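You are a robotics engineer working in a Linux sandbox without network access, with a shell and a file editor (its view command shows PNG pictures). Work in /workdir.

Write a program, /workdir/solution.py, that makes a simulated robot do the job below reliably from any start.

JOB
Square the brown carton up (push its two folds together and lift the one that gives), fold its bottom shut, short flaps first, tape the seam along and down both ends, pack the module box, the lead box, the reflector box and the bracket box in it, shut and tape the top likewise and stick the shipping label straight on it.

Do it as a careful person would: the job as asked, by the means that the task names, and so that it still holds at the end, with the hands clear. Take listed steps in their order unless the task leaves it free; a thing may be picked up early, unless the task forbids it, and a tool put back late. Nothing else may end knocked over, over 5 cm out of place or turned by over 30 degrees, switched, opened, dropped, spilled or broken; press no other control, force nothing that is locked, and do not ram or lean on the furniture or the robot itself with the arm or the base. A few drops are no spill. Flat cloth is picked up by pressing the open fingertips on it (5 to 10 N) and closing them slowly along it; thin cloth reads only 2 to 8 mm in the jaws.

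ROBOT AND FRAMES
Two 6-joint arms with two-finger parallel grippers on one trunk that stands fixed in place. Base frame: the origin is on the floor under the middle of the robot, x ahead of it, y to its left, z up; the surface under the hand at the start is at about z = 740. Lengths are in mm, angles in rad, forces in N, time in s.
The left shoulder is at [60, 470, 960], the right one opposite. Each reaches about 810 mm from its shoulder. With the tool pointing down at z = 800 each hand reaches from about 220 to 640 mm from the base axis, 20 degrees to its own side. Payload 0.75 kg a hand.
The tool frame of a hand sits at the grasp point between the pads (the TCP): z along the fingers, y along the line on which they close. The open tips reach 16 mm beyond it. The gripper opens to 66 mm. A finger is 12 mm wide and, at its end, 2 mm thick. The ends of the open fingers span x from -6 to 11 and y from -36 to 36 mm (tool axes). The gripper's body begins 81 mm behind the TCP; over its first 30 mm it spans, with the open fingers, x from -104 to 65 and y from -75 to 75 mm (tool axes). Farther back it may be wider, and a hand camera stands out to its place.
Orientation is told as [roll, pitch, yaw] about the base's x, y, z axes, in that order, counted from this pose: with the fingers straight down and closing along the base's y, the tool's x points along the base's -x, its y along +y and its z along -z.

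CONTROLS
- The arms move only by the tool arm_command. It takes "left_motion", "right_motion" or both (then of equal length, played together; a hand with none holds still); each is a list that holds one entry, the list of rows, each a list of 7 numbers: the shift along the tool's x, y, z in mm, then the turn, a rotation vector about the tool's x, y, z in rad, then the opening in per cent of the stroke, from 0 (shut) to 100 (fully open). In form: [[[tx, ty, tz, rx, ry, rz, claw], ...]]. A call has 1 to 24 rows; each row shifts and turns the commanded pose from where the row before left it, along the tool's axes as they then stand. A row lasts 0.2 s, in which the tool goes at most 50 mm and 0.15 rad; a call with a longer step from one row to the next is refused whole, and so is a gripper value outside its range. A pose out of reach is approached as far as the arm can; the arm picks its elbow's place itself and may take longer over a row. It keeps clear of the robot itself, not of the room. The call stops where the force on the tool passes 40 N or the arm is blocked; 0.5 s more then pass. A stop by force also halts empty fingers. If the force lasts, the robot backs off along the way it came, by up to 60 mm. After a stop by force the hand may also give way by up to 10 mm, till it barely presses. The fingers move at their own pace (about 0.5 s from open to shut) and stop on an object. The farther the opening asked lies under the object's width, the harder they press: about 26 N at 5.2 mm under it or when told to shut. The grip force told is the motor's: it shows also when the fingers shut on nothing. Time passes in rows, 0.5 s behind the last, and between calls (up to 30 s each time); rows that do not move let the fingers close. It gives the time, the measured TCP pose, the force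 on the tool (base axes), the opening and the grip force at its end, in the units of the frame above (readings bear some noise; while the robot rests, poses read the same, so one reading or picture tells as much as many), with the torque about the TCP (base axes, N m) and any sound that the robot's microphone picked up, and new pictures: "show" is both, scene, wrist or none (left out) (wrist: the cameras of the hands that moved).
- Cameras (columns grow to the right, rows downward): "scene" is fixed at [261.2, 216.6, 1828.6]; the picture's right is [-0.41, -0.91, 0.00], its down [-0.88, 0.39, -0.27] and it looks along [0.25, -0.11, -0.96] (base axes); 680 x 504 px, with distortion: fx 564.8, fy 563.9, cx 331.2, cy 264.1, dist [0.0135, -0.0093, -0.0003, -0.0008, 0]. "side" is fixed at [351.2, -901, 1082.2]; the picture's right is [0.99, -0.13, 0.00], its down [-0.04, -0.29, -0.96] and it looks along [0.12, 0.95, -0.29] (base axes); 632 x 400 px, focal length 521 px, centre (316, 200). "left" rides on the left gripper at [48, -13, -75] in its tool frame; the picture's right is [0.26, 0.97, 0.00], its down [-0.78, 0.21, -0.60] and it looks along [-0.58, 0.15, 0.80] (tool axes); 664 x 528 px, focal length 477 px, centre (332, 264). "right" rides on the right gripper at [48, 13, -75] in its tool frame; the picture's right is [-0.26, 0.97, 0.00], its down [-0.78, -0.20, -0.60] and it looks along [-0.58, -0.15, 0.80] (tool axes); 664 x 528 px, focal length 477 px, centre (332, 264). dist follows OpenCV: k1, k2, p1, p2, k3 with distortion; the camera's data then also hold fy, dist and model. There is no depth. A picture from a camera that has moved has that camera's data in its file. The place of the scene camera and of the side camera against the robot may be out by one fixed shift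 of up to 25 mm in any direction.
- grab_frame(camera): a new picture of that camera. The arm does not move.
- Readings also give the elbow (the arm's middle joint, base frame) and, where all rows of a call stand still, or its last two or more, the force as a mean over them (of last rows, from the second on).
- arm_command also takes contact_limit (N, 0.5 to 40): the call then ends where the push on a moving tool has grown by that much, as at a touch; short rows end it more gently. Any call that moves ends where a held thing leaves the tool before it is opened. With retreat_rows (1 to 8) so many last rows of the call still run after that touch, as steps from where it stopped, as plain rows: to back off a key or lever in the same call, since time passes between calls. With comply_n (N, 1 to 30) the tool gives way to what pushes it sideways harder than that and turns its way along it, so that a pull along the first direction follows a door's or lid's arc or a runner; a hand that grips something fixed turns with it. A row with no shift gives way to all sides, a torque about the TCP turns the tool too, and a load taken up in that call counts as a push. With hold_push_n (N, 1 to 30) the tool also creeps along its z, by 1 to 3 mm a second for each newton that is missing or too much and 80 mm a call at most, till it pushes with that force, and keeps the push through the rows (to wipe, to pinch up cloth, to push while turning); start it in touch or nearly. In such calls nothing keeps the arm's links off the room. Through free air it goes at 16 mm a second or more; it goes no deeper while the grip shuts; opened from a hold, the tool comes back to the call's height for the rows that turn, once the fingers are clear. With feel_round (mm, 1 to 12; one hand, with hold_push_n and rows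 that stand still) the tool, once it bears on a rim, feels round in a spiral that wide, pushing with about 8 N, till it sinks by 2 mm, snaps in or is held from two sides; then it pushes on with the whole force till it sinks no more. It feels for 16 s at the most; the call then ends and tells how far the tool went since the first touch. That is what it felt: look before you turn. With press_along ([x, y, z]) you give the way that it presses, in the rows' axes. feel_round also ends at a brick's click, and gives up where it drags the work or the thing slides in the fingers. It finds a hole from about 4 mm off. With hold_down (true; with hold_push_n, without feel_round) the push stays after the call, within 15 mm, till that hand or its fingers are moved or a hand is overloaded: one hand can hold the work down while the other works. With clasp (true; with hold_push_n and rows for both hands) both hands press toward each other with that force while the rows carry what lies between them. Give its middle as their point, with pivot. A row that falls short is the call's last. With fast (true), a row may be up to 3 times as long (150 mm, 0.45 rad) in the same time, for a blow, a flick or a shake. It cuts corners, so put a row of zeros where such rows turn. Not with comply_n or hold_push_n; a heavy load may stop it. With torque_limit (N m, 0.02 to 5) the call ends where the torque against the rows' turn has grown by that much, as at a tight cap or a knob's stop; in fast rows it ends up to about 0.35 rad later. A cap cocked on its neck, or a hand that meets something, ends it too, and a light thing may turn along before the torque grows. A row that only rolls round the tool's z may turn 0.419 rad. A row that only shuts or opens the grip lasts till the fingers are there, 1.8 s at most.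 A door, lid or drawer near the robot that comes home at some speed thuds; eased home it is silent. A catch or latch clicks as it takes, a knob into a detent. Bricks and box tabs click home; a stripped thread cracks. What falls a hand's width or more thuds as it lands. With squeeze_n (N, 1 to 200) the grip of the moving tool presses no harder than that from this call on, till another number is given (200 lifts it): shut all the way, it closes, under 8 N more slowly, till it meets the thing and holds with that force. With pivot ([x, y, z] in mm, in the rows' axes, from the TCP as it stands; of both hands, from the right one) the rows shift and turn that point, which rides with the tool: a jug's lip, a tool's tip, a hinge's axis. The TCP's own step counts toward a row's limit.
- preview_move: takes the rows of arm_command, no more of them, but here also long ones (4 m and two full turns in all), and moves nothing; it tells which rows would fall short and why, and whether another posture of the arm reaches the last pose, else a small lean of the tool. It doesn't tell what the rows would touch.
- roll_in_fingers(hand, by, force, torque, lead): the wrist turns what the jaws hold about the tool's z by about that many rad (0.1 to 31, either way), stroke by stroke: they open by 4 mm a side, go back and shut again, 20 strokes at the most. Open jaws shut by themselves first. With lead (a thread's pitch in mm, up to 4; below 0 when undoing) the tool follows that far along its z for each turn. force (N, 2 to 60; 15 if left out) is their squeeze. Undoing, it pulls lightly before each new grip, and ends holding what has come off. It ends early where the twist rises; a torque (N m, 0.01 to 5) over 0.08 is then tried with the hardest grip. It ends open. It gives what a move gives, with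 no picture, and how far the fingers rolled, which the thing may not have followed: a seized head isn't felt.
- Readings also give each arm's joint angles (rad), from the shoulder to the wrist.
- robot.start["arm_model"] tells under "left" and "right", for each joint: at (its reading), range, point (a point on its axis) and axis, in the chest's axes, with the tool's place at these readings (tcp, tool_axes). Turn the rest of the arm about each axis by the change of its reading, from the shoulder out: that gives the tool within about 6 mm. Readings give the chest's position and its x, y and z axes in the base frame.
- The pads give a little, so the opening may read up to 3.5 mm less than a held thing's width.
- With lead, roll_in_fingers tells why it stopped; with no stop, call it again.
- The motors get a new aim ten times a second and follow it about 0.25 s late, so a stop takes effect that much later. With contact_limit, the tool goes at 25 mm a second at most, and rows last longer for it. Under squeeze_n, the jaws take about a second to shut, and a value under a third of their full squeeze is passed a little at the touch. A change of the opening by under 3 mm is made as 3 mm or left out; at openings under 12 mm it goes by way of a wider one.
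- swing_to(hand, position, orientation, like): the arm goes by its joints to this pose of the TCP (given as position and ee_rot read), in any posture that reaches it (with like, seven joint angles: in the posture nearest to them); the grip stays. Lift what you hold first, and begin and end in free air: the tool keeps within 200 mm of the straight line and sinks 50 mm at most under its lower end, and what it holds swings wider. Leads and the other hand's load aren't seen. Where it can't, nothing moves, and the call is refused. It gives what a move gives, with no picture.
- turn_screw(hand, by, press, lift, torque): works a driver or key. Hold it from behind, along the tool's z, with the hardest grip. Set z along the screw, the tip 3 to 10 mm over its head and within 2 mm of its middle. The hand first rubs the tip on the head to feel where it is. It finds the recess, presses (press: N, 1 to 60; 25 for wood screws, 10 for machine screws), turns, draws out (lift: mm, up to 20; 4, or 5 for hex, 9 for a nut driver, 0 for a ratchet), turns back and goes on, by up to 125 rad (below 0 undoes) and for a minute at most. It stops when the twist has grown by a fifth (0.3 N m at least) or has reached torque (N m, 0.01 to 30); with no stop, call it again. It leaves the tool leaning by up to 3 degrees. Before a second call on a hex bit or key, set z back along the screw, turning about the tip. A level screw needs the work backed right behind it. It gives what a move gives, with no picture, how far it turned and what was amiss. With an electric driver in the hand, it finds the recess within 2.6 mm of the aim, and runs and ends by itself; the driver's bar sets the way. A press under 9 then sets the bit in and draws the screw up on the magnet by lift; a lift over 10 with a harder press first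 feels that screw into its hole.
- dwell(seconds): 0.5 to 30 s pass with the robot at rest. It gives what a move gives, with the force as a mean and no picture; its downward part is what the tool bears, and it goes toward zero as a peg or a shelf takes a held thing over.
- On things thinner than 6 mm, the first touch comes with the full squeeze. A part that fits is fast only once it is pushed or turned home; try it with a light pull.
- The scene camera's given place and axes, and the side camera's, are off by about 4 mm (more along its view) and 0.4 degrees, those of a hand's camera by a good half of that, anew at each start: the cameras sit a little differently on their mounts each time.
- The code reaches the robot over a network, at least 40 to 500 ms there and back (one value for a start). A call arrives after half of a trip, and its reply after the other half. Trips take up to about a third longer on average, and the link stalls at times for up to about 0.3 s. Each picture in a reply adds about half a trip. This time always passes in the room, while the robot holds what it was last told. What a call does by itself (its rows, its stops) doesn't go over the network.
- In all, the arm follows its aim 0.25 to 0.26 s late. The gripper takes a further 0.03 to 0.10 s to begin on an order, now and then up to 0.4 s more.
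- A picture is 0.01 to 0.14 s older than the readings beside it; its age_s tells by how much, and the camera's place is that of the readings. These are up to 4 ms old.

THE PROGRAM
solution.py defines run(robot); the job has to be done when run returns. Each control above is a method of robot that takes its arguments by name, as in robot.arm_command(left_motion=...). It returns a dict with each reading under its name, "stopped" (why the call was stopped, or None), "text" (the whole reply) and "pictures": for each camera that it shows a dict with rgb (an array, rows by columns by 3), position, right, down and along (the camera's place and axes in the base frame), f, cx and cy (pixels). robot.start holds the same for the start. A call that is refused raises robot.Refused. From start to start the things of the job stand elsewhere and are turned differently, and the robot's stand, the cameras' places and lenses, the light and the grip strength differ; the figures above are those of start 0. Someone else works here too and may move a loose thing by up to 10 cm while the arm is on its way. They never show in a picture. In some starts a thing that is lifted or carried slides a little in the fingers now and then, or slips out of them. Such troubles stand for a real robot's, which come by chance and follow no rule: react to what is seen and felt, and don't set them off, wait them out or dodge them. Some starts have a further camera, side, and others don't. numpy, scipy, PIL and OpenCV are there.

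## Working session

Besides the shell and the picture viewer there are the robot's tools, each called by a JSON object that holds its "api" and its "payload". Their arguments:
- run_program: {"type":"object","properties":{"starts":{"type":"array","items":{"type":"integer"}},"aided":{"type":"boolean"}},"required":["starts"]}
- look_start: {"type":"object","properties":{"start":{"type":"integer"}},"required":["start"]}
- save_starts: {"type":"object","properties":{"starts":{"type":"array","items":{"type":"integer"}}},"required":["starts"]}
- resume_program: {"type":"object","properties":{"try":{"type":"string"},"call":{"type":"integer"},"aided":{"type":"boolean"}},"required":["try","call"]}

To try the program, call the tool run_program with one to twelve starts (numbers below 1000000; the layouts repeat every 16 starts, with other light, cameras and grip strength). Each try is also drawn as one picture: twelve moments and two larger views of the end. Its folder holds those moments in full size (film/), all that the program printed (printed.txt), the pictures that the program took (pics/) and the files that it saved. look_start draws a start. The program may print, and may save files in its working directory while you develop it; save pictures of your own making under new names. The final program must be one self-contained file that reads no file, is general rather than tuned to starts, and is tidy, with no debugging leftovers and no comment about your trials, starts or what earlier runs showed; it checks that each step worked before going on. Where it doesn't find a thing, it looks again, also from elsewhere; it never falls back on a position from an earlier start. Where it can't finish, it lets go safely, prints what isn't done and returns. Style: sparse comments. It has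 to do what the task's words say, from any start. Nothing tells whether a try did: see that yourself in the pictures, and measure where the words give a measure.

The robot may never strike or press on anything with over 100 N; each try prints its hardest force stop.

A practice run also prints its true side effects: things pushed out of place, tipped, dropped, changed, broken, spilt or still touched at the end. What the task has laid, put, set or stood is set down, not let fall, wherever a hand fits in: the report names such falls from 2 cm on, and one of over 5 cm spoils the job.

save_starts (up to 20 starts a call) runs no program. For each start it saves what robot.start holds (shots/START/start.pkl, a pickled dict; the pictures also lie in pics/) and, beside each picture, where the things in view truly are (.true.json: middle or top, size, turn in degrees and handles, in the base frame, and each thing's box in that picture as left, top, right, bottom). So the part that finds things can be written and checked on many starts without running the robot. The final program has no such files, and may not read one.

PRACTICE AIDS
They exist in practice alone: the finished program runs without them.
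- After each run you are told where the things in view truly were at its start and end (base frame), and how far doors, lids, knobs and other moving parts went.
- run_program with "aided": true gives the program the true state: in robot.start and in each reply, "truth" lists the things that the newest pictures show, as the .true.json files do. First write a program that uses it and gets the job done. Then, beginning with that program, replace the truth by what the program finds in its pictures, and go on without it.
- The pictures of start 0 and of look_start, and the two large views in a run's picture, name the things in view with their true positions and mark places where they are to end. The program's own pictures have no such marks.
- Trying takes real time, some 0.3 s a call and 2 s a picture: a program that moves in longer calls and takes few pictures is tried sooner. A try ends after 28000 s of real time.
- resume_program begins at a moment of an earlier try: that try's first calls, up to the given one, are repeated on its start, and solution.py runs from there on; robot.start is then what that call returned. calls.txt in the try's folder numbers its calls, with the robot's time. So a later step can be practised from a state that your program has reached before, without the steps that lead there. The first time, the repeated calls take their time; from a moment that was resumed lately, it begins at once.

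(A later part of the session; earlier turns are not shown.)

{"api": "resume_program", "payload": {"try": "078_start2", "call": 223, "aided": false}}

```text
start 2: the program ran to its end; ended at 829 s after 99 calls; force stops 0; side effects: none; picture: runs/099_start2/film.png
truly, at the start (base frame, mm): brown carton middle [434.0, 128.0, 742.0], turned -108.0 degrees; module box middle [379.0, 539.0, 758.0], turned 88.0 degrees; brown carton inside top [391.0, 142.0, 818.0], turned -108.0 degrees; lead box middle [351.0, 355.0, 755.0], turned -70.0 degrees; reflector box middle [652.0, 462.0, 751.0], turned 18.0 degrees; bracket box middle [300.0, -324.0, 756.0], turned 22.0 degrees; shipping label middle [594.0, 327.0, 815.0], turned -119.0 degrees; brown carton back bottom flap middle [304.0, 12.0, 751.0], turned to 0.0 degrees (shut 90.0, open 0.0); brown carton right bottom flap middle [297.0, -23.0, 744.0], turned to -0.0 degrees (shut 90.0, open 0.0); brown carton back wall middle [388.0, -15.0, 751.0], turned to 178.0 degrees (shut 90.0, open 0.0); brown carton front bottom flap middle [349.0, 155.0, 742.0], turned to 0.0 degrees (shut 90.0, open 0.0); brown carton left bottom flap middle [364.0, 187.0, 748.0], turned to 0.0 degrees (shut 90.0, open 0.0); brown carton back top flap middle [473.0, -42.0, 751.0], turned to 0.0 degrees (shut 90.0, open 0.0); brown carton left wall middle [445.0, 162.0, 748.0], turned to 2.0 degrees (shut 90.0, open 0.0); brown carton front top flap middle [519.0, 101.0, 742.0], turned to 0.0 degrees (shut 90.0, open 0.0); brown carton left top flap middle [525.0, 136.0, 748.0], turned to 0.0 degrees (shut 90.0, open 0.0)
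truly, at the end (base frame, mm): brown carton middle [278.0, -15.0, 866.0], turned -22.0 degrees; module box middle [379.0, 539.0, 758.0], turned 88.0 degrees; brown carton inside top [307.0, 56.0, 911.0], turned -22.0 degrees; lead box middle [351.0, 355.0, 755.0], turned -70.0 degrees; reflector box middle [652.0, 462.0, 751.0], turned 18.0 degrees; bracket box middle [300.0, -324.0, 756.0], turned 22.0 degrees; shipping label middle [594.0, 327.0, 815.0], turned -119.0 degrees
truly, parts that move: brown carton back bottom flap turns from 90 (shut) to 0 (open) degrees: 0 at the start, 0 to 90.3 on the way, 90 at the end; brown carton right bottom flap turns from 90 (shut) to 0 (open) degrees: -0 at the start, -0 to 93 on the way, 89.7 at the end; brown carton back wall turns from 90 (shut) to 0 (open) degrees: 178 at the start, 88 to 178 on the way, 88 at the end; brown carton front bottom flap turns from 90 (shut) to 0 (open) degrees: 0 at the start, 0 to 90.3 on the way, 89.6 at the end; brown carton left bottom flap turns from 90 (shut) to 0 (open) degrees: 0 at the start, 0 to 90 on the way, 89.7 at the end; brown carton back top flap turns from 90 (shut) to 0 (open) degrees: 0 at the start, -0.4 to 1.1 on the way, 1.1 at the end; brown carton left wall turns from 90 (shut) to 0 (open) degrees: 2 at the start, 2 to 92 on the way, 92 at the end; brown carton front top flap turns from 90 (shut) to 0 (open) degrees: 0 at the start, 0 to 0 on the way, 0 at the end
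[125 -48 130] [1.9 7.5 2.9] pry 3.6 at [120.   1. -55.]
    [125 -48 130] [4.6 7.5 2.5] pry 6.9 at [122.   1. -57.]
    [125 -48 130] [7.9 7.5 2.5] pry 9.5 at [121.   1. -56.]
    [125 -48 130] [10.5  7.5  2.7] pry 12.9 at [123.   0. -58.]
    [125 -48 130] [13.9  7.5  3. ] pry 15.0 at [122.   0. -56.]
    [125 -48 130] [16.   9.   4.4] pry 17.9 at [124.  -0. -58.]
    [125 -48 130] [18.9  9.   5.8] pry 20.3 at [124.  -1. -57.]
    [125 -48 130] [21.3  9.   7.3] pry 22.8 at [125.  -1. -58.]
    [125 -48 130] [23.8  9.   9.1] pry 24.4 at [125.  -1. -56.]
    [125 -48 130] [25.4  9.  11.5] pry 27.0 at [127.  -2. -57.]
   #268 arm_command: heard: rip, rip
    [125  -9 130] [25.4  9.  11.5] pry 27.0 at [127.  -1. -15.]
    [125  -9 130] [28.   9.  11.1] pry 28.3 at [127.  -1. -15.]
    [125  -9 130] [29.3  9.  12.7] pry 28.8 at [127.  -2. -14.]
    [125  -9 130] [29.8  9.  14.6] pry 29.2 at [127.  -1. -11.]
   #273 arm_command: heard: rip, rip
    [ 0 11 88] [29.8  9.  14.6] pry 27.4 at [ 29. -12. -18.]
   #285 arm_command: heard: rip
   #286 arm_command: heard: rip, rip
    [-127  -10   20] [] pry 1.9 at [-128.    2.    2.]
    [-125  -10   20] [  2.9   0.  -12. ] pry 3.6 at [-124.    3.   -8.]
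    [-125  -10   20] [  4.6   3.  -16.2] pry 3.6 at [-116.    2.  -10.]
   #289 arm_command: heard: rip
    [-125  -10   20] [  4.6   4.5 -16. ] pry 3.6 at [-111.    1.  -11.]
    [-125  -10   20] [  4.6   6.  -15.6] pry 3.6 at [-107.    0.  -11.]
    [-125  -10   20] [  4.6   7.5 -15.2] pry 3.6 at [-104.    1.  -11.]
    [-125  -10   20] [  4.6   9.  -14.6] pry 3.6 at [-100.    1.  -11.]
    [-125  -10   20] [  4.6  10.5 -14.1] pry 3.6 at [-97.   1. -11.]
    [-125  -10   20] [  4.6  12.  -13.4] pry 3.6 at [-93.   1. -11.]
    [-125  -10   20] [  4.6  13.5 -13.1] pry 3.6 at [-88.  -1. -10.]
    [-125  -10   20] [  4.6  15.  -12.8] pry 3.6 at [-87.   1. -10.]
    [-125  -10   20] [  4.6  16.  -12.6] pry 3.6 at [-82.   1. -10.]
    [-125  -46   32] [  4.6  16.  -12.6] pry 11.5 at [-92.   4. -52.]
    [-125  -46   32] [ 12.5  16.  -22. ] pry 10.2 at [-77.   1. -49.]
   #300 arm_command: heard: rip
   #301 arm_command: heard: rip
    [-198   50   85] [ 12.5  16.  -22. ] pry 0.5 at [-202.   -2.   47.]
   #302 arm_command: heard: snap
  survey [319] [308.  56.] az -22 177 th 90 short 88 long 74 tape gun [ 547.  -199.4    3.8]
GAVE UP Failed('the tape does not run along the seam and down both ends') ['tape_seam:2380', 'check:22']
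== ck_failed: call 320 t 828 cpu 3
end [322]
```

```bash
cd /workdir && ls && wc -l src/*.py && cat src/h_tape.py
```

```text
__pycache__
build.sh
old
pics
rs.sh
runs
shots
solution.py
src
start0
tmp
   378 src/a_core.py
   275 src/b_room.py
   199 src/c_vision.py
   177 src/d_calib.py
   112 src/dev.py
   335 src/e_things.py
   151 src/e_zhandle.py
   304 src/f_square.py
   251 src/g_flaps.py
   311 src/h_tape.py
   159 src/i_pack.py
   144 src/j_label.py
    64 src/k_run.py
  2860 total


# ---------------------------------------------------------------- taping

END = LENGTH / 2 + CARD_THICK


def stretch(*keys):
    """Rows from key to key; each key ends with the number of rows that lead to it."""
    return [keys[0][:-1]] + [row for a, b in zip(keys, keys[1:]) for row in np.linspace(a[:-1], b[:-1], b[-1] + 1)[1:]]


# The roller's track: along the seam, over the carton's top, the gun's pitch, the shares of the hand's lead and of its push
# on an end wall, and the push down.
TO_FAR_END = stretch((END + 36, 30, 100, 0, 0, 0, 0), (END + 30, -48, 128, 0, 0, 0, 7), (END + 14, -48, 130, 0, 0, 0, 3))
UP_THE_END = stretch((END + 12, -48, 130, 1, 1, 0, 0), (END + 12, -9, 130, 1, 1, 0, 7))
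FIRST_HALF = stretch((END + 12, -9, 130, 1, 1, 0, 0), (END + 12, -9, 130, 0.2, 0.55, 0, 5), (END + 15, -6, 128, 0, 0, 0, 3),
                     (END + 12, 22, 105, 0, 0, 0, 6), (END - 9, 24, 96, 0, 0, 0, 5), (END - 13, 11, 94, 0, 0, 10, 4),
                     (0, 11, 88, 0, 0, 10, 16))
SECOND_HALF = stretch((-5, 11, 88, 0, 0, 10, 0), (-END + 20, 11, 86, 0, 0, 10, 14), (-END, 11, 86, 0, 0, 8, 6),
                      (-END + 2, 18, 86, 0, 0, 0, 3), (-END - 12, 22, 60, 0, 0, 0, 6), (-END - 24, 12, 30, 0, 0, 0, 7),
                      (-END - 22, -10, 20, 0, 0, 0, 4), (-END - 14, -10, 20, 0, 0, 0, 2))
DOWN_THE_END = stretch((-END - 12, -10, 20, -1, -1, 0, 0), (-END - 12, -46, 32, -1, -1, 0, 7))
CUT = stretch((-END - 12, -46, 32, -1, -1, 0, 0), (-END - 12, -46, 32, -0.2, -0.55, 0, 5), (-END - 20, -42, 37, 0, 0, 0, 3),
              (-END - 26, -5, 55, 0, 0, 0, 6), (-END - 45, 30, 76, 0, 0, 0, 6), (-END - 85, 50, 85, 0, 0, 0, 5))
# How far the fingers stand open when the handle is levered round in them by so many degrees.
PRY_ANGLES = np.arange(0.0, 40)
PRY_WIDTHS = 21.8 / np.cos(rad(PRY_ANGLES)) + 12 * np.tan(rad(PRY_ANGLES))


def gun_axes(azimuth, pitch):
    return rot_z(rad(azimuth)) @ rot_x(np.pi / 2) @ rot_z(-rad(pitch))


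def gun_at(carton, s, z, pitch, lead=0.0):
    """The gun's pose with its roller at s along the seam and z over the shut flaps, turned on about the grip by the lead."""
    grip = GUN_HOLD[:3, 3]
    return carton.top() @ pose((s, 0, z), gun_axes(0, pitch)) @ pose(grip - ROLLER, rot_z(-rad(lead))) @ pose(-grip)


def track_of(carton, hold):
    steps = (TO_FAR_END + UP_THE_END + FIRST_HALF + SECOND_HALF + DOWN_THE_END + CUT)[::4] + CUT[-1:]
    return [gun_at(carton, *step[:3], 22 * step[3]) @ hold for step in steps]


def outreach(arm, poses):
    """How far out from the shoulder the wrist gets; far out, the shoulder cannot lift the gun."""
    return max(np.linalg.norm((apply(T, (0, 0, -HAND)) - arm.shoulder)[:2]) for T in poses)


def plan_track(job, carton, hold):
    arm, poses = job.rig.right, track_of(carton, hold)
    points = np.vstack([BODY, apply(inv(hold), GUN_POINTS)])
    cost, _, posture = rate(arm, [(0, poses, None)], points, job.solids("tape gun") + [PLATE], 25, bend=-1)
    reach = outreach(arm, poses)
    check(reach < 530, "the seam is too far for the tape gun")
    return cost + max(0.0, reach - 490) / 20, posture


def raising(lying, azimuth, slide):
    """The gun's way from lying to hanging nose down. While it is flat, the table bears its nose, which slides back."""
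    nose = ROLLER - GUN_LEVEL * EZ
    first = lying @ pose(nose)
    last, way = pose(first[:3, 3] - slide * lying[:3, 0], gun_axes(azimuth, 70)), []
    for t in np.linspace(0, 1, 33):
        T = blend(first, last, t) @ pose(-nose)
        lift = TABLE - apply(T, GUN_POINTS)[:, 2].min() - 2 + 500 * max(0, t - 0.8)
        way.append(shifted(T, lift * EZ))
    return way


def plan_gun(job, carton):
    """The right hand's way with the gun. It takes the handle aslant, so that the wrist need not flip afterwards."""
    options, lying, grip = [], job.places["tape gun"], GUN_HOLD[:3, 3]
    for slant, turn, slide in product((11, 15), (-20, 0, -40, 20), (70, 130, 190)):
        first = lying @ pose(grip + EZ, rot_x(rad(slant))) @ pose(-grip)
        way = [T @ GUN_HOLD for T in [first] + raising(first, np.degrees(heading(lying)) + turn, slide)]
        cost = (slant - 11) / 8 + abs(turn + 20) / 60 + slide / 400 + max(0.0, outreach(job.rig.right, way[8:]) - 440) / 40
        options.append((cost, reaching(way[0])[:2] + way[1::4], way))
    points = np.vstack([BODY, finger_points(GUN_OPENING), apply(inv(GUN_HOLD), GUN_POINTS)])
    return rate(job.rig.right, options, points, job.solids("tape gun") + [carton.bulk()], 20, bend=-1)


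def straddle(carton, R, fold, out=0.0):
    """Open fingertips on both long flaps, one on each side of the seam, and their opening."""
    _, y, z = apply(inv(carton.place) @ carton.flap(0, fold), (-CARD_THICK / 2, 0, 56))
    return carton.place @ tip_at((-75, 0, z + out + 6 * abs(R[2, 0])), R), 2 * y


def plan_straddle(job, carton):
    axes = [(abs(tilt - 35) / 20 + roll / 900, stance(0, tilt, roll)) for tilt in (35, 25, 45) for roll in (0, 180)]
    options = [(cost, [straddle(carton, R, *key)[0] for key in ((50, 45), (90, 0))], R) for cost, R in axes]
    return rate(job.rig.left, options, OPEN_HAND, job.solids())


def plan_steady(job, carton):
    """The left fingertips on the flap beside the seam, out of the gun's way."""
    options = []
    for azimuth in (-90, -75, -60):
        for s in (0, -30):
            poses = [carton.place @ touch(vec(s, 58, carton.level + CARD_THICK / 2), EZ, stance(azimuth, 40, 180), out)
                     for out in (50, 0)]
            options.append(((90 + azimuth) / 60 - s / 100, poses, poses[1]))
    return rate(job.rig.left, options, SHUT_HAND, job.solids())


def taping_cost(job, carton):
    """How hard it is to fold the long flaps and tape the carton at this place."""
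    carton = carton.facing_away()
    shut = carton.but(short=90.0, long=50.0)
    check(-50 < azimuth_of(carton.place[:3, 0]) < -14, "the seam lies askew for the tape gun")
    cost = plan_track(job, shut, GUN_HOLD)[0] + plan_straddle(job, shut)[0] + plan_steady(job, shut)[0]
    plan_gun(job, shut)
    plan_flaps(job, carton, LONG, 91.0)
    return cost


def take_gun(job):
    arm, lying = job.rig.right, job.places["tape gun"]
    _, way, posture = plan_gun(job, job.carton)
    pinch_gun(job, way[0], posture)
    hold = inv(pose((4.5, -2, 1.5), rot_y(rad(1.5)))) @ GUN_HOLD
    job.take_up(arm, "tape gun", hold)
    job.way_back[arm] = [lying] + [T @ inv(hold) for T in way[1:]], GUN_OPENING
    job.rig.play({arm: way[1:]})
    job.check_grip(arm)


def return_gun(job):
    """Slides the gun back to where it belongs if it has been moved from there."""
    def astray():
        job.survey(wanted=["tape gun"])
        distance, turn = apart(job.places["tape gun"], job.gun_home)
        return distance > 25 or turn > rad(14)

    if astray():
        arrange(job, lambda carton: plan_slide(job, carton, job.gun_home)[0], (-40, -20, -60, 0), 60)
        slide_gun(job, job.gun_home)
        check(not astray(), "the tape gun is not back in its place")


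def sight_roller(job):
    """Sees with the left camera where the roller hangs, and corrects the hold for the gun's twist."""
    rig, arm = job.rig, job.rig.right
    rig.settle(arm, within=3)
    job.check_grip(arm)
    hold, view = job.held[arm][1], rig.look(rig.left)
    gun = arm.place() @ inv(hold)
    facing = pose(apply(gun, ROLLER), np.column_stack([EZ, gun[:3, 2], np.cross(EZ, gun[:3, 2])]))
    tape = view.flatten(facing, np.arange(-62.0, 51), np.arange(-106.0, 107), np.float32(view.tinted(12, 48, 0.5)))
    shape = np.full((33, 73), -0.4, np.float32)
    shape[:10], shape[10:, 12:-12] = -1.2, 1
    score = cv2.matchTemplate(tape, shape, cv2.TM_CCORR) / (shape > 0).sum()
    up, aside = np.unravel_index(score.argmax(), score.shape) - vec(40, 70)
    twist = pose(GUN_HOLD[:3, 3], rot_y(-aside / (ROLLER - GUN_HOLD[:3, 3])[0])) @ pose(-GUN_HOLD[:3, 3])
    if score.max() > 0.55:
        job.take_up(arm, "tape gun", inv(twist) @ hold)
    check(score.max() > 0.55 and abs(up) < 18 and apart(job.held[arm][1], GUN_HOLD)[1] < rad(12), "the gun has slid in the fingers")


def roll_along(job, steps, lead=0.0, push=0.0, rise=0.0):
    arm, carton = job.rig.right, job.carton
    hold = job.held[arm][1]
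    job.rig.play({arm: [gun_at(carton, s, z + rise * abs(share), pitch, lead * share) @ hold for s, z, pitch, share, *_ in steps]},
                 loads={arm: [[(carton.place[:3, :3] @ (push * share, 0, down), apply(inv(hold), ROLLER))]
                              for *_, share, down in steps]})


def roller_at(job, pried=0.0):
    """Where the roller is over the carton's top, with the handle levered round by this angle."""
    arm, grip = job.rig.right, GUN_HOLD[:3, 3]
    return apply(inv(job.carton.top()) @ arm.place() @ inv(job.held[arm][1]) @ pose(grip, rot_z(rad(pried))), ROLLER - grip)


def press_wall(job, step, lead=0.0, push=0.0, rise=0.0):
    """Presses the roller on an end wall at the step's height. That levers the fingers open, which gauges the push;
    the hand turns on by the same angle, its lead. Gives the lead, the push and the rise that it takes."""
    arm, last = job.rig.right, -np.inf
    enough = np.interp(arm.squeeze, (21, 33), (18, 7))
    for _ in range(14):
        pried = np.interp(arm.width, PRY_WIDTHS, PRY_ANGLES)
        low = step[1] - roller_at(job, pried * step[3])[2]
        if (pried > enough or push > 15) and abs(low) < 4:
            break
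        if pried < min(last + 2.5, enough) and (push or abs(low) < 6):
            push = min(push + 1.5 + 1.5 * (not push), 16.0)
        rise = np.clip(rise + 0.6 * (low - 2.7 * (pried + 1 - lead)), -30, 30)
        lead, last = pried + 1, pried
        roll_along(job, [step], lead, push, rise)
    return lead, push, rise


def lift_off(rig, arm):
    arm.load = []
    rig.move(arm, arm.goal() @ pose((0, 0, -15)), step=5)
    rig.move(arm, arm.goal() @ pose((0, 0, -40)))


def press_flaps(job):
    """Holds both long flaps down with the left fingertips."""
    rig, arm, carton = job.rig, job.rig.left, job.carton
    _, R, posture = plan_straddle(job, carton)
    job.go(arm, posture, STROKE)
    job.glance()
    steps = [(50, out) for out in (32, 20, 10, 0)] + [(fold, 0) for fold in (*range(53, 91, 3), 90, 90)]
    poses, openings = zip(*(straddle(carton, R, *step) for step in steps))
    rig.play({arm: poses}, {arm: openings}, {arm: [[(np.interp(fold, [53, 90], [0, 14]) * EZ, TIP)] for fold, _ in steps]})
    arm.load = [(14 * EZ, TIP)]
    check(abs(arm.miss()[2]) < 7, "the long flaps do not lie down")
    job.carton = carton.but(long=90.0)


def start_strip(job):
    """Rolls the tape up the far end and half way along the seam; it is heard to come off the roll."""
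    rig, arm = job.rig, job.rig.right
    job.go(arm, plan_track(job, job.carton, job.held[arm][1])[1])
    for _ in range(3):
        sight_roller(job)
        rig.heard = ""
        roll_along(job, TO_FAR_END)
        pressing = press_wall(job, UP_THE_END[0])
        roll_along(job, UP_THE_END, *pressing)
        pressing = press_wall(job, UP_THE_END[-1], *pressing)
        if "rip" in rig.heard:
            rig.heard = ""
            return roll_along(job, FIRST_HALF, *pressing)
        roll_along(job, FIRST_HALF[:9], *pressing)
        rig.move(arm, *(gun_at(job.carton, *step[:3]) @ job.held[arm][1] for step in TO_FAR_END[7::-7]), step=15)
    raise Failed("the tape does not take on the carton")


def steady_carton(job):
    """Shifts the left hand from the seam to the flap beside it."""
    rig, arm = job.rig, job.rig.left
    lift_off(rig, arm)
    _, steady, posture = plan_steady(job, job.carton)
    job.go(arm, posture, 0)
    rig.move(arm, shifted(steady, 8 * EZ), step=12)
    rig.move(arm, steady, step=3)
    arm.load = [(14 * EZ, TIP)]
    rig.play({arm: [steady] * 2})


def lay_tape(job):
    """One strip up the far end, along the seam and down the near end. Tells whether it has stayed in one piece."""
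    rig = job.rig
    left, right = rig.arms
    press_flaps(job)
    try:
        start_strip(job)
        steady_carton(job)
        roll_along(job, SECOND_HALF)
        pressing = press_wall(job, DOWN_THE_END[0])
        roll_along(job, DOWN_THE_END, *pressing)
        pressing = press_wall(job, DOWN_THE_END[-1], *pressing)
        whole = "snap" not in rig.heard
        roll_along(job, CUT, *pressing)
        return whole
    finally:
        if right in job.held:
            s, _, z = roller_at(job)
            out = np.copysign(max(abs(s), (END + 50) * (z < 0)), s)
            rig.move(right, *(gun_at(job.carton, *spot, 85) @ job.held[right][1] for spot in ((out, z + 5), (out, 75), (END, 75))), step=18)
        lift_off(rig, left)
        job.carton.long = 50.0


def tape_on(view, frame, lengths):
    """For each length along the frame's x, whether tape lies there: it is more saturated than the card or, in glare, redder."""
    found = []
    for image, times in ((view.colours()[1], 1.22), (view.rgb[..., 0] - view.rgb[..., 1], 1.35)):
        strip, beside = (np.median(view.flatten(frame, lengths, ys, image), axis=1)
                         for ys in (np.arange(-9.0, 10, 2), np.r_[-58:-43:2.0, 44:59:2.0]))
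        found.append(strip > times * np.median(beside))
    return found[0] | found[1]


def seam_taped(job):
    """The share of the upper seam that has tape on it."""
    return tape_on(job.rig.look(), job.carton.top(), np.arange(-102.0, 103, 3)).mean()


def tape_holds(job):
    """Looks at the seam and at both ends."""
    rig, top = job.rig, job.carton.facing_away().top()
    if seam_taped(job) < 0.9:
        return False
    for arm, end in ((rig.left, top @ pose(R=rot_z(np.pi))), (rig.right, top)):
        down = end @ pose((END, 0, 0), rot_y(np.pi / 2))
        inward = azimuth_of(-end[:3, 0])
        directions = [(inward - turn, tilt) for turn in (40, 20, 55, 0, -25) for tilt in (55, 42, 68)]
        if tape_on(job.peek(arm, apply(down, (30, 0, 0)), directions, 230), down, np.arange(8.0, 33, 2)).mean() < 0.9:
            return False
    return True


def tape_seam(job):
    rig = job.rig
    if rig.right in job.held:
        job.put_back(rig.right)
    job.survey(*(job.carton.but(long=fold) for fold in (50.0, 90.0)), free=("long",), wanted=["tape gun"])
    if job.carton.long < 41:
        fold_long_flaps(job)
        job.survey(free=("long",))
    job.carton = job.carton.facing_away()
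    take_gun(job)
    whole = lay_tape(job)
    job.put_back(rig.right)
    job.survey(*(job.carton.but(long=fold) for fold in (50.0, 90.0)), free=("long",))
    check(whole and tape_holds(job), "the tape does not run along the seam and down both ends")
    job.carton.long = 90.0
```

```bash
cd /workdir; cat build.sh; cat src/dev.py; ls tmp | head -100
```

```text
#!/bin/bash
# usage: build.sh [extra dev file]
cd /workdir; cat src/[a-z]_*.py > solution.py
if [ -n "$1" ]; then cat src/dev.py "$@" >> solution.py; fi
python3 -m py_compile solution.py


# ---- development harness
import os, pickle, time, json, traceback
np.set_printoptions(precision=1, suppress=True, linewidth=200)
class Counted:
    def __init__(self, robot):
        self._r = robot; self.n = 0; self.start = robot.start; self.Refused = robot.Refused; self.last = robot.start; self.truth = {}
    def __getattr__(self, name):
        f = getattr(self._r, name)
        def g(**k):
            try: r = f(**k)
            except self.Refused as e:
                print(f'   #{self.n} {name} REFUSED', str(e)[:140]); raise
            self.n += 1
            if 'time' in r: self.last = r
            extra = [l for l in r.get('text', '').split('\n') if l and not l.startswith(('time', 'left_', 'right_', 'chest', 'picture')) and 'joints allow' not in l and 'stops so far' not in l]
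            if r.get('stopped'): extra.append('STOPPED ' + str(r['stopped']))
            if extra and name != 'grab_frame': print(f'   #{self.n} {name}:', ' | '.join(extra)[:200])
            if r.get('pictures'):
                self.truth = {t['name'].replace('brown carton ', ''): t for t in r.get('truth', [])}
            return r
        return g
class _P(pickle.Pickler):
    def persistent_id(self, o):
        if isinstance(o, type) and globals().get(o.__name__) is o and o.__module__ == Counted.__module__: return 'cls:' + o.__name__
        if isinstance(o, Counted): return 'robot'
def checkpoint(job, name):
    robot = job.rig.robot
    _P(open(f'ck_{name}.pkl', 'wb')).dump((robot.n, job))
    print(f'== ck_{name}: call {robot.n} t {robot.last["time"]:.0f} cpu {time.process_time():.0f}')
def restore(robot, path):
    class U(pickle.Unpickler):
        def persistent_load(self, k): return robot if k == 'robot' else globals()[k[4:]]
    n, job = U(open('/workdir/runs/' + path, 'rb')).load()
    if robot is not None: robot.n = n
    if isinstance(job, Job):
        for k, v in vars(Job(job.rig)).items(): vars(job).setdefault(k, v)
    return job
def keep(name, obj): _P(open(name + '.pkl', 'wb')).dump((0, obj))
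def report(arm, tag=''):
    r = RIG.robot.last; P = arm.place(); G = arm.goal()
    print(f'{tag} [{RIG.robot.n}] {arm.name} at', P[:3, 3], 'err', P[:3, 3] - G[:3, 3], 'F', r[arm.name + '_contact_force'], 'w', arm.width)
def snap(*cams):
    tr = {}
    for c in cams or ('scene', 'side'):
        try: RIG.call('grab_frame', camera=c); tr.update(RIG.robot.truth)
        except RIG.robot.Refused: pass
    RIG.robot.truth = tr
def true_carton(T=None):
    T = T or RIG.robot.truth
    th = [t['now'] if 'back' not in k else 180 - t['now'] for k, t in T.items() if k.endswith('wall')]
    a = rad(th[0]) if th else np.pi / 2
    c, s = np.cos(a), np.sin(a)
    walls = dict(front=vec(0, 75 * c, -75 * s - 1.7), back=vec(0, -75 * c, 75 * s + 1.7), left=vec(0, 110 + 1.7 * s, 1.7 * c), right=vec(0, -110 - 1.7 * s, -1.7 * c))
    P, Q = [], []
    for k, t in T.items():
        w = k.split()
        if k == 'brown carton': P.append(walls['front']); Q.append(t['centre'])
        elif w[-1] == 'wall': P.append(walls[w[0]]); Q.append(t['centre'])
        elif w[-1] == 'flap': P.append(walls[w[0]] + EX * (50.5 if w[0] in ('front', 'back') else 46.5) * (1 if w[1] == 'top' else -1)); Q.append(t['pivot'])
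    if len(P) < 3: return None, None
    P, Q = np.array(P), np.array(Q)
    R = Rotation.align_vectors(Q - Q.mean(0), P - P.mean(0))[0].as_matrix()
    return pose(Q.mean(0) - R @ P.mean(0), R), np.degrees(a)
def truth_line():
    T = RIG.robot.truth
    if not T: return ''
    C, th = true_carton()
    fl = ' '.join(f"{''.join(w[0] for w in k.split()[:2])}={t['now']:.0f}" for k, t in sorted(T.items()) if k.endswith('flap') and abs(t['now']) > 2)
    if C is None: return ' | true ' + fl + str([(t['centre'], t['yaw'], t['tilt']) for k, t in T.items() if k == 'brown carton'])
    return f" | true {C[:3, 3].round()} az {wrap(azimuth_of(C[:3, 1]), 180):.0f} axis {(100 * C[:3, 0]).round().astype(int)} th {th:.0f} " + fl
def state(tag='', cams=('scene', 'side')):
    if cams: snap(*cams)
    print(f'{tag} [{RIG.robot.n}]' + truth_line())
def _told(c):
    return f"{c.place[:2, 3].round()} az {np.degrees(heading(c.place)):.0f} {'lying' if c.lying else round(c.level)} th {c.angle:.0f} short {c.short:.0f} long {c.long:.0f}"
_survey, _glance = Job.survey, Job.glance
def survey(job, *a, **k):
    before = dict(job.places)
    _survey(job, *a, **k)
    moved = [f'{n} {flat_values(T) * (1, 1, 57.3)}' for n, T in job.places.items() if n not in before or apart(before[n], T)[0] > 8]
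    print(f'  survey [{job.rig.robot.n}]', _told(job.carton) + truth_line(), *moved)
def glance(job):
    _glance(job); print(f'  glance [{job.rig.robot.n}]' + truth_line())
Job.survey, Job.glance = survey, glance
FLAT_STEPS = [step for _, steps in STEPS for step in steps]
def quiet_run(robot, **k):
    import builtins, io
    global print
    log = open('log.txt', 'w'); short = []
    def print(*a):
        line = ' '.join(str(x) for x in a); log.write(line + '\n'); log.flush()
        if not line.startswith((' ', '==')) or 'STOPPED' in line or 'thud' in line: short.append(line[:170])
    dev_run(robot, **k)
    builtins.print('\n'.join(short[:4] + short[4:][-5:]))
def dev_run(robot, resume=None, until=99, tries=2, then=None):
    global RIG
    robot = Counted(robot)
    job = restore(robot, resume) if resume else Job(Rig(robot))
    RIG = job.rig
    first = int(resume.split('ck_')[1][:2]) + 1 if resume else 0
    try:
        for k, step in list(enumerate(FLAT_STEPS))[first:until + 1]:
            attempt(job, *step, tries=tries)
            checkpoint(job, f'{k:02d}_{step[0].__name__}')
        if then: then(job)
        if until >= len(FLAT_STEPS): stand_back(job)
    except Exception as e:
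        print('GAVE UP', repr(e), [f'{f.name}:{f.lineno}' for f in traceback.extract_tb(e.__traceback__)][2:])
        checkpoint(job, 'failed'); state('end')
    return job
005_start1.pkl
005_start13.pkl
005_start17.pkl
a.png
c0.png
c1.png
c10.png
c11.png
c12.png
c13.png
c14.png
c15.png
c16.png
c17.png
c18.png
c19.png
c2.png
c20.png
c21.png
c22.png
c23.png
c24.png
c25.png
c26.png
c27.png
c28.png
c29.png
c3.png
c30.png
c31.png
c32.png
c33.png
c34.png
c35.png
c36.png
c37.png
c38.png
c39.png
c4.png
c40.png
c41.png
c42.png
c43.png
c44.png
c5.png
c6.png
c7.png
c8.png
c9.png
calib1.py
calib2.py
common.py
d1.txt
d2.txt
dbg.py
dry.log
dry.py
e1.py
e10.py
e11.py
e12.py
e13.py
e14.py
e15.py
e16.py
e17.py
e18.py
e19.py
e2.py
e20.py
e21.py
e22.py
e23.py
e24.py
e25.py
e26.py
e27.py
e28.py
e29.py
e3.py
e30.py
e31.py
e32.py
e33.py
e34.py
e4.py
e5.py
e6.py
e7.py
e8.py
e9.py
ed.py
ext.py
fr.py
fr2.py
full.py
layouts.pkl
lib.py
m.png
m.py
```

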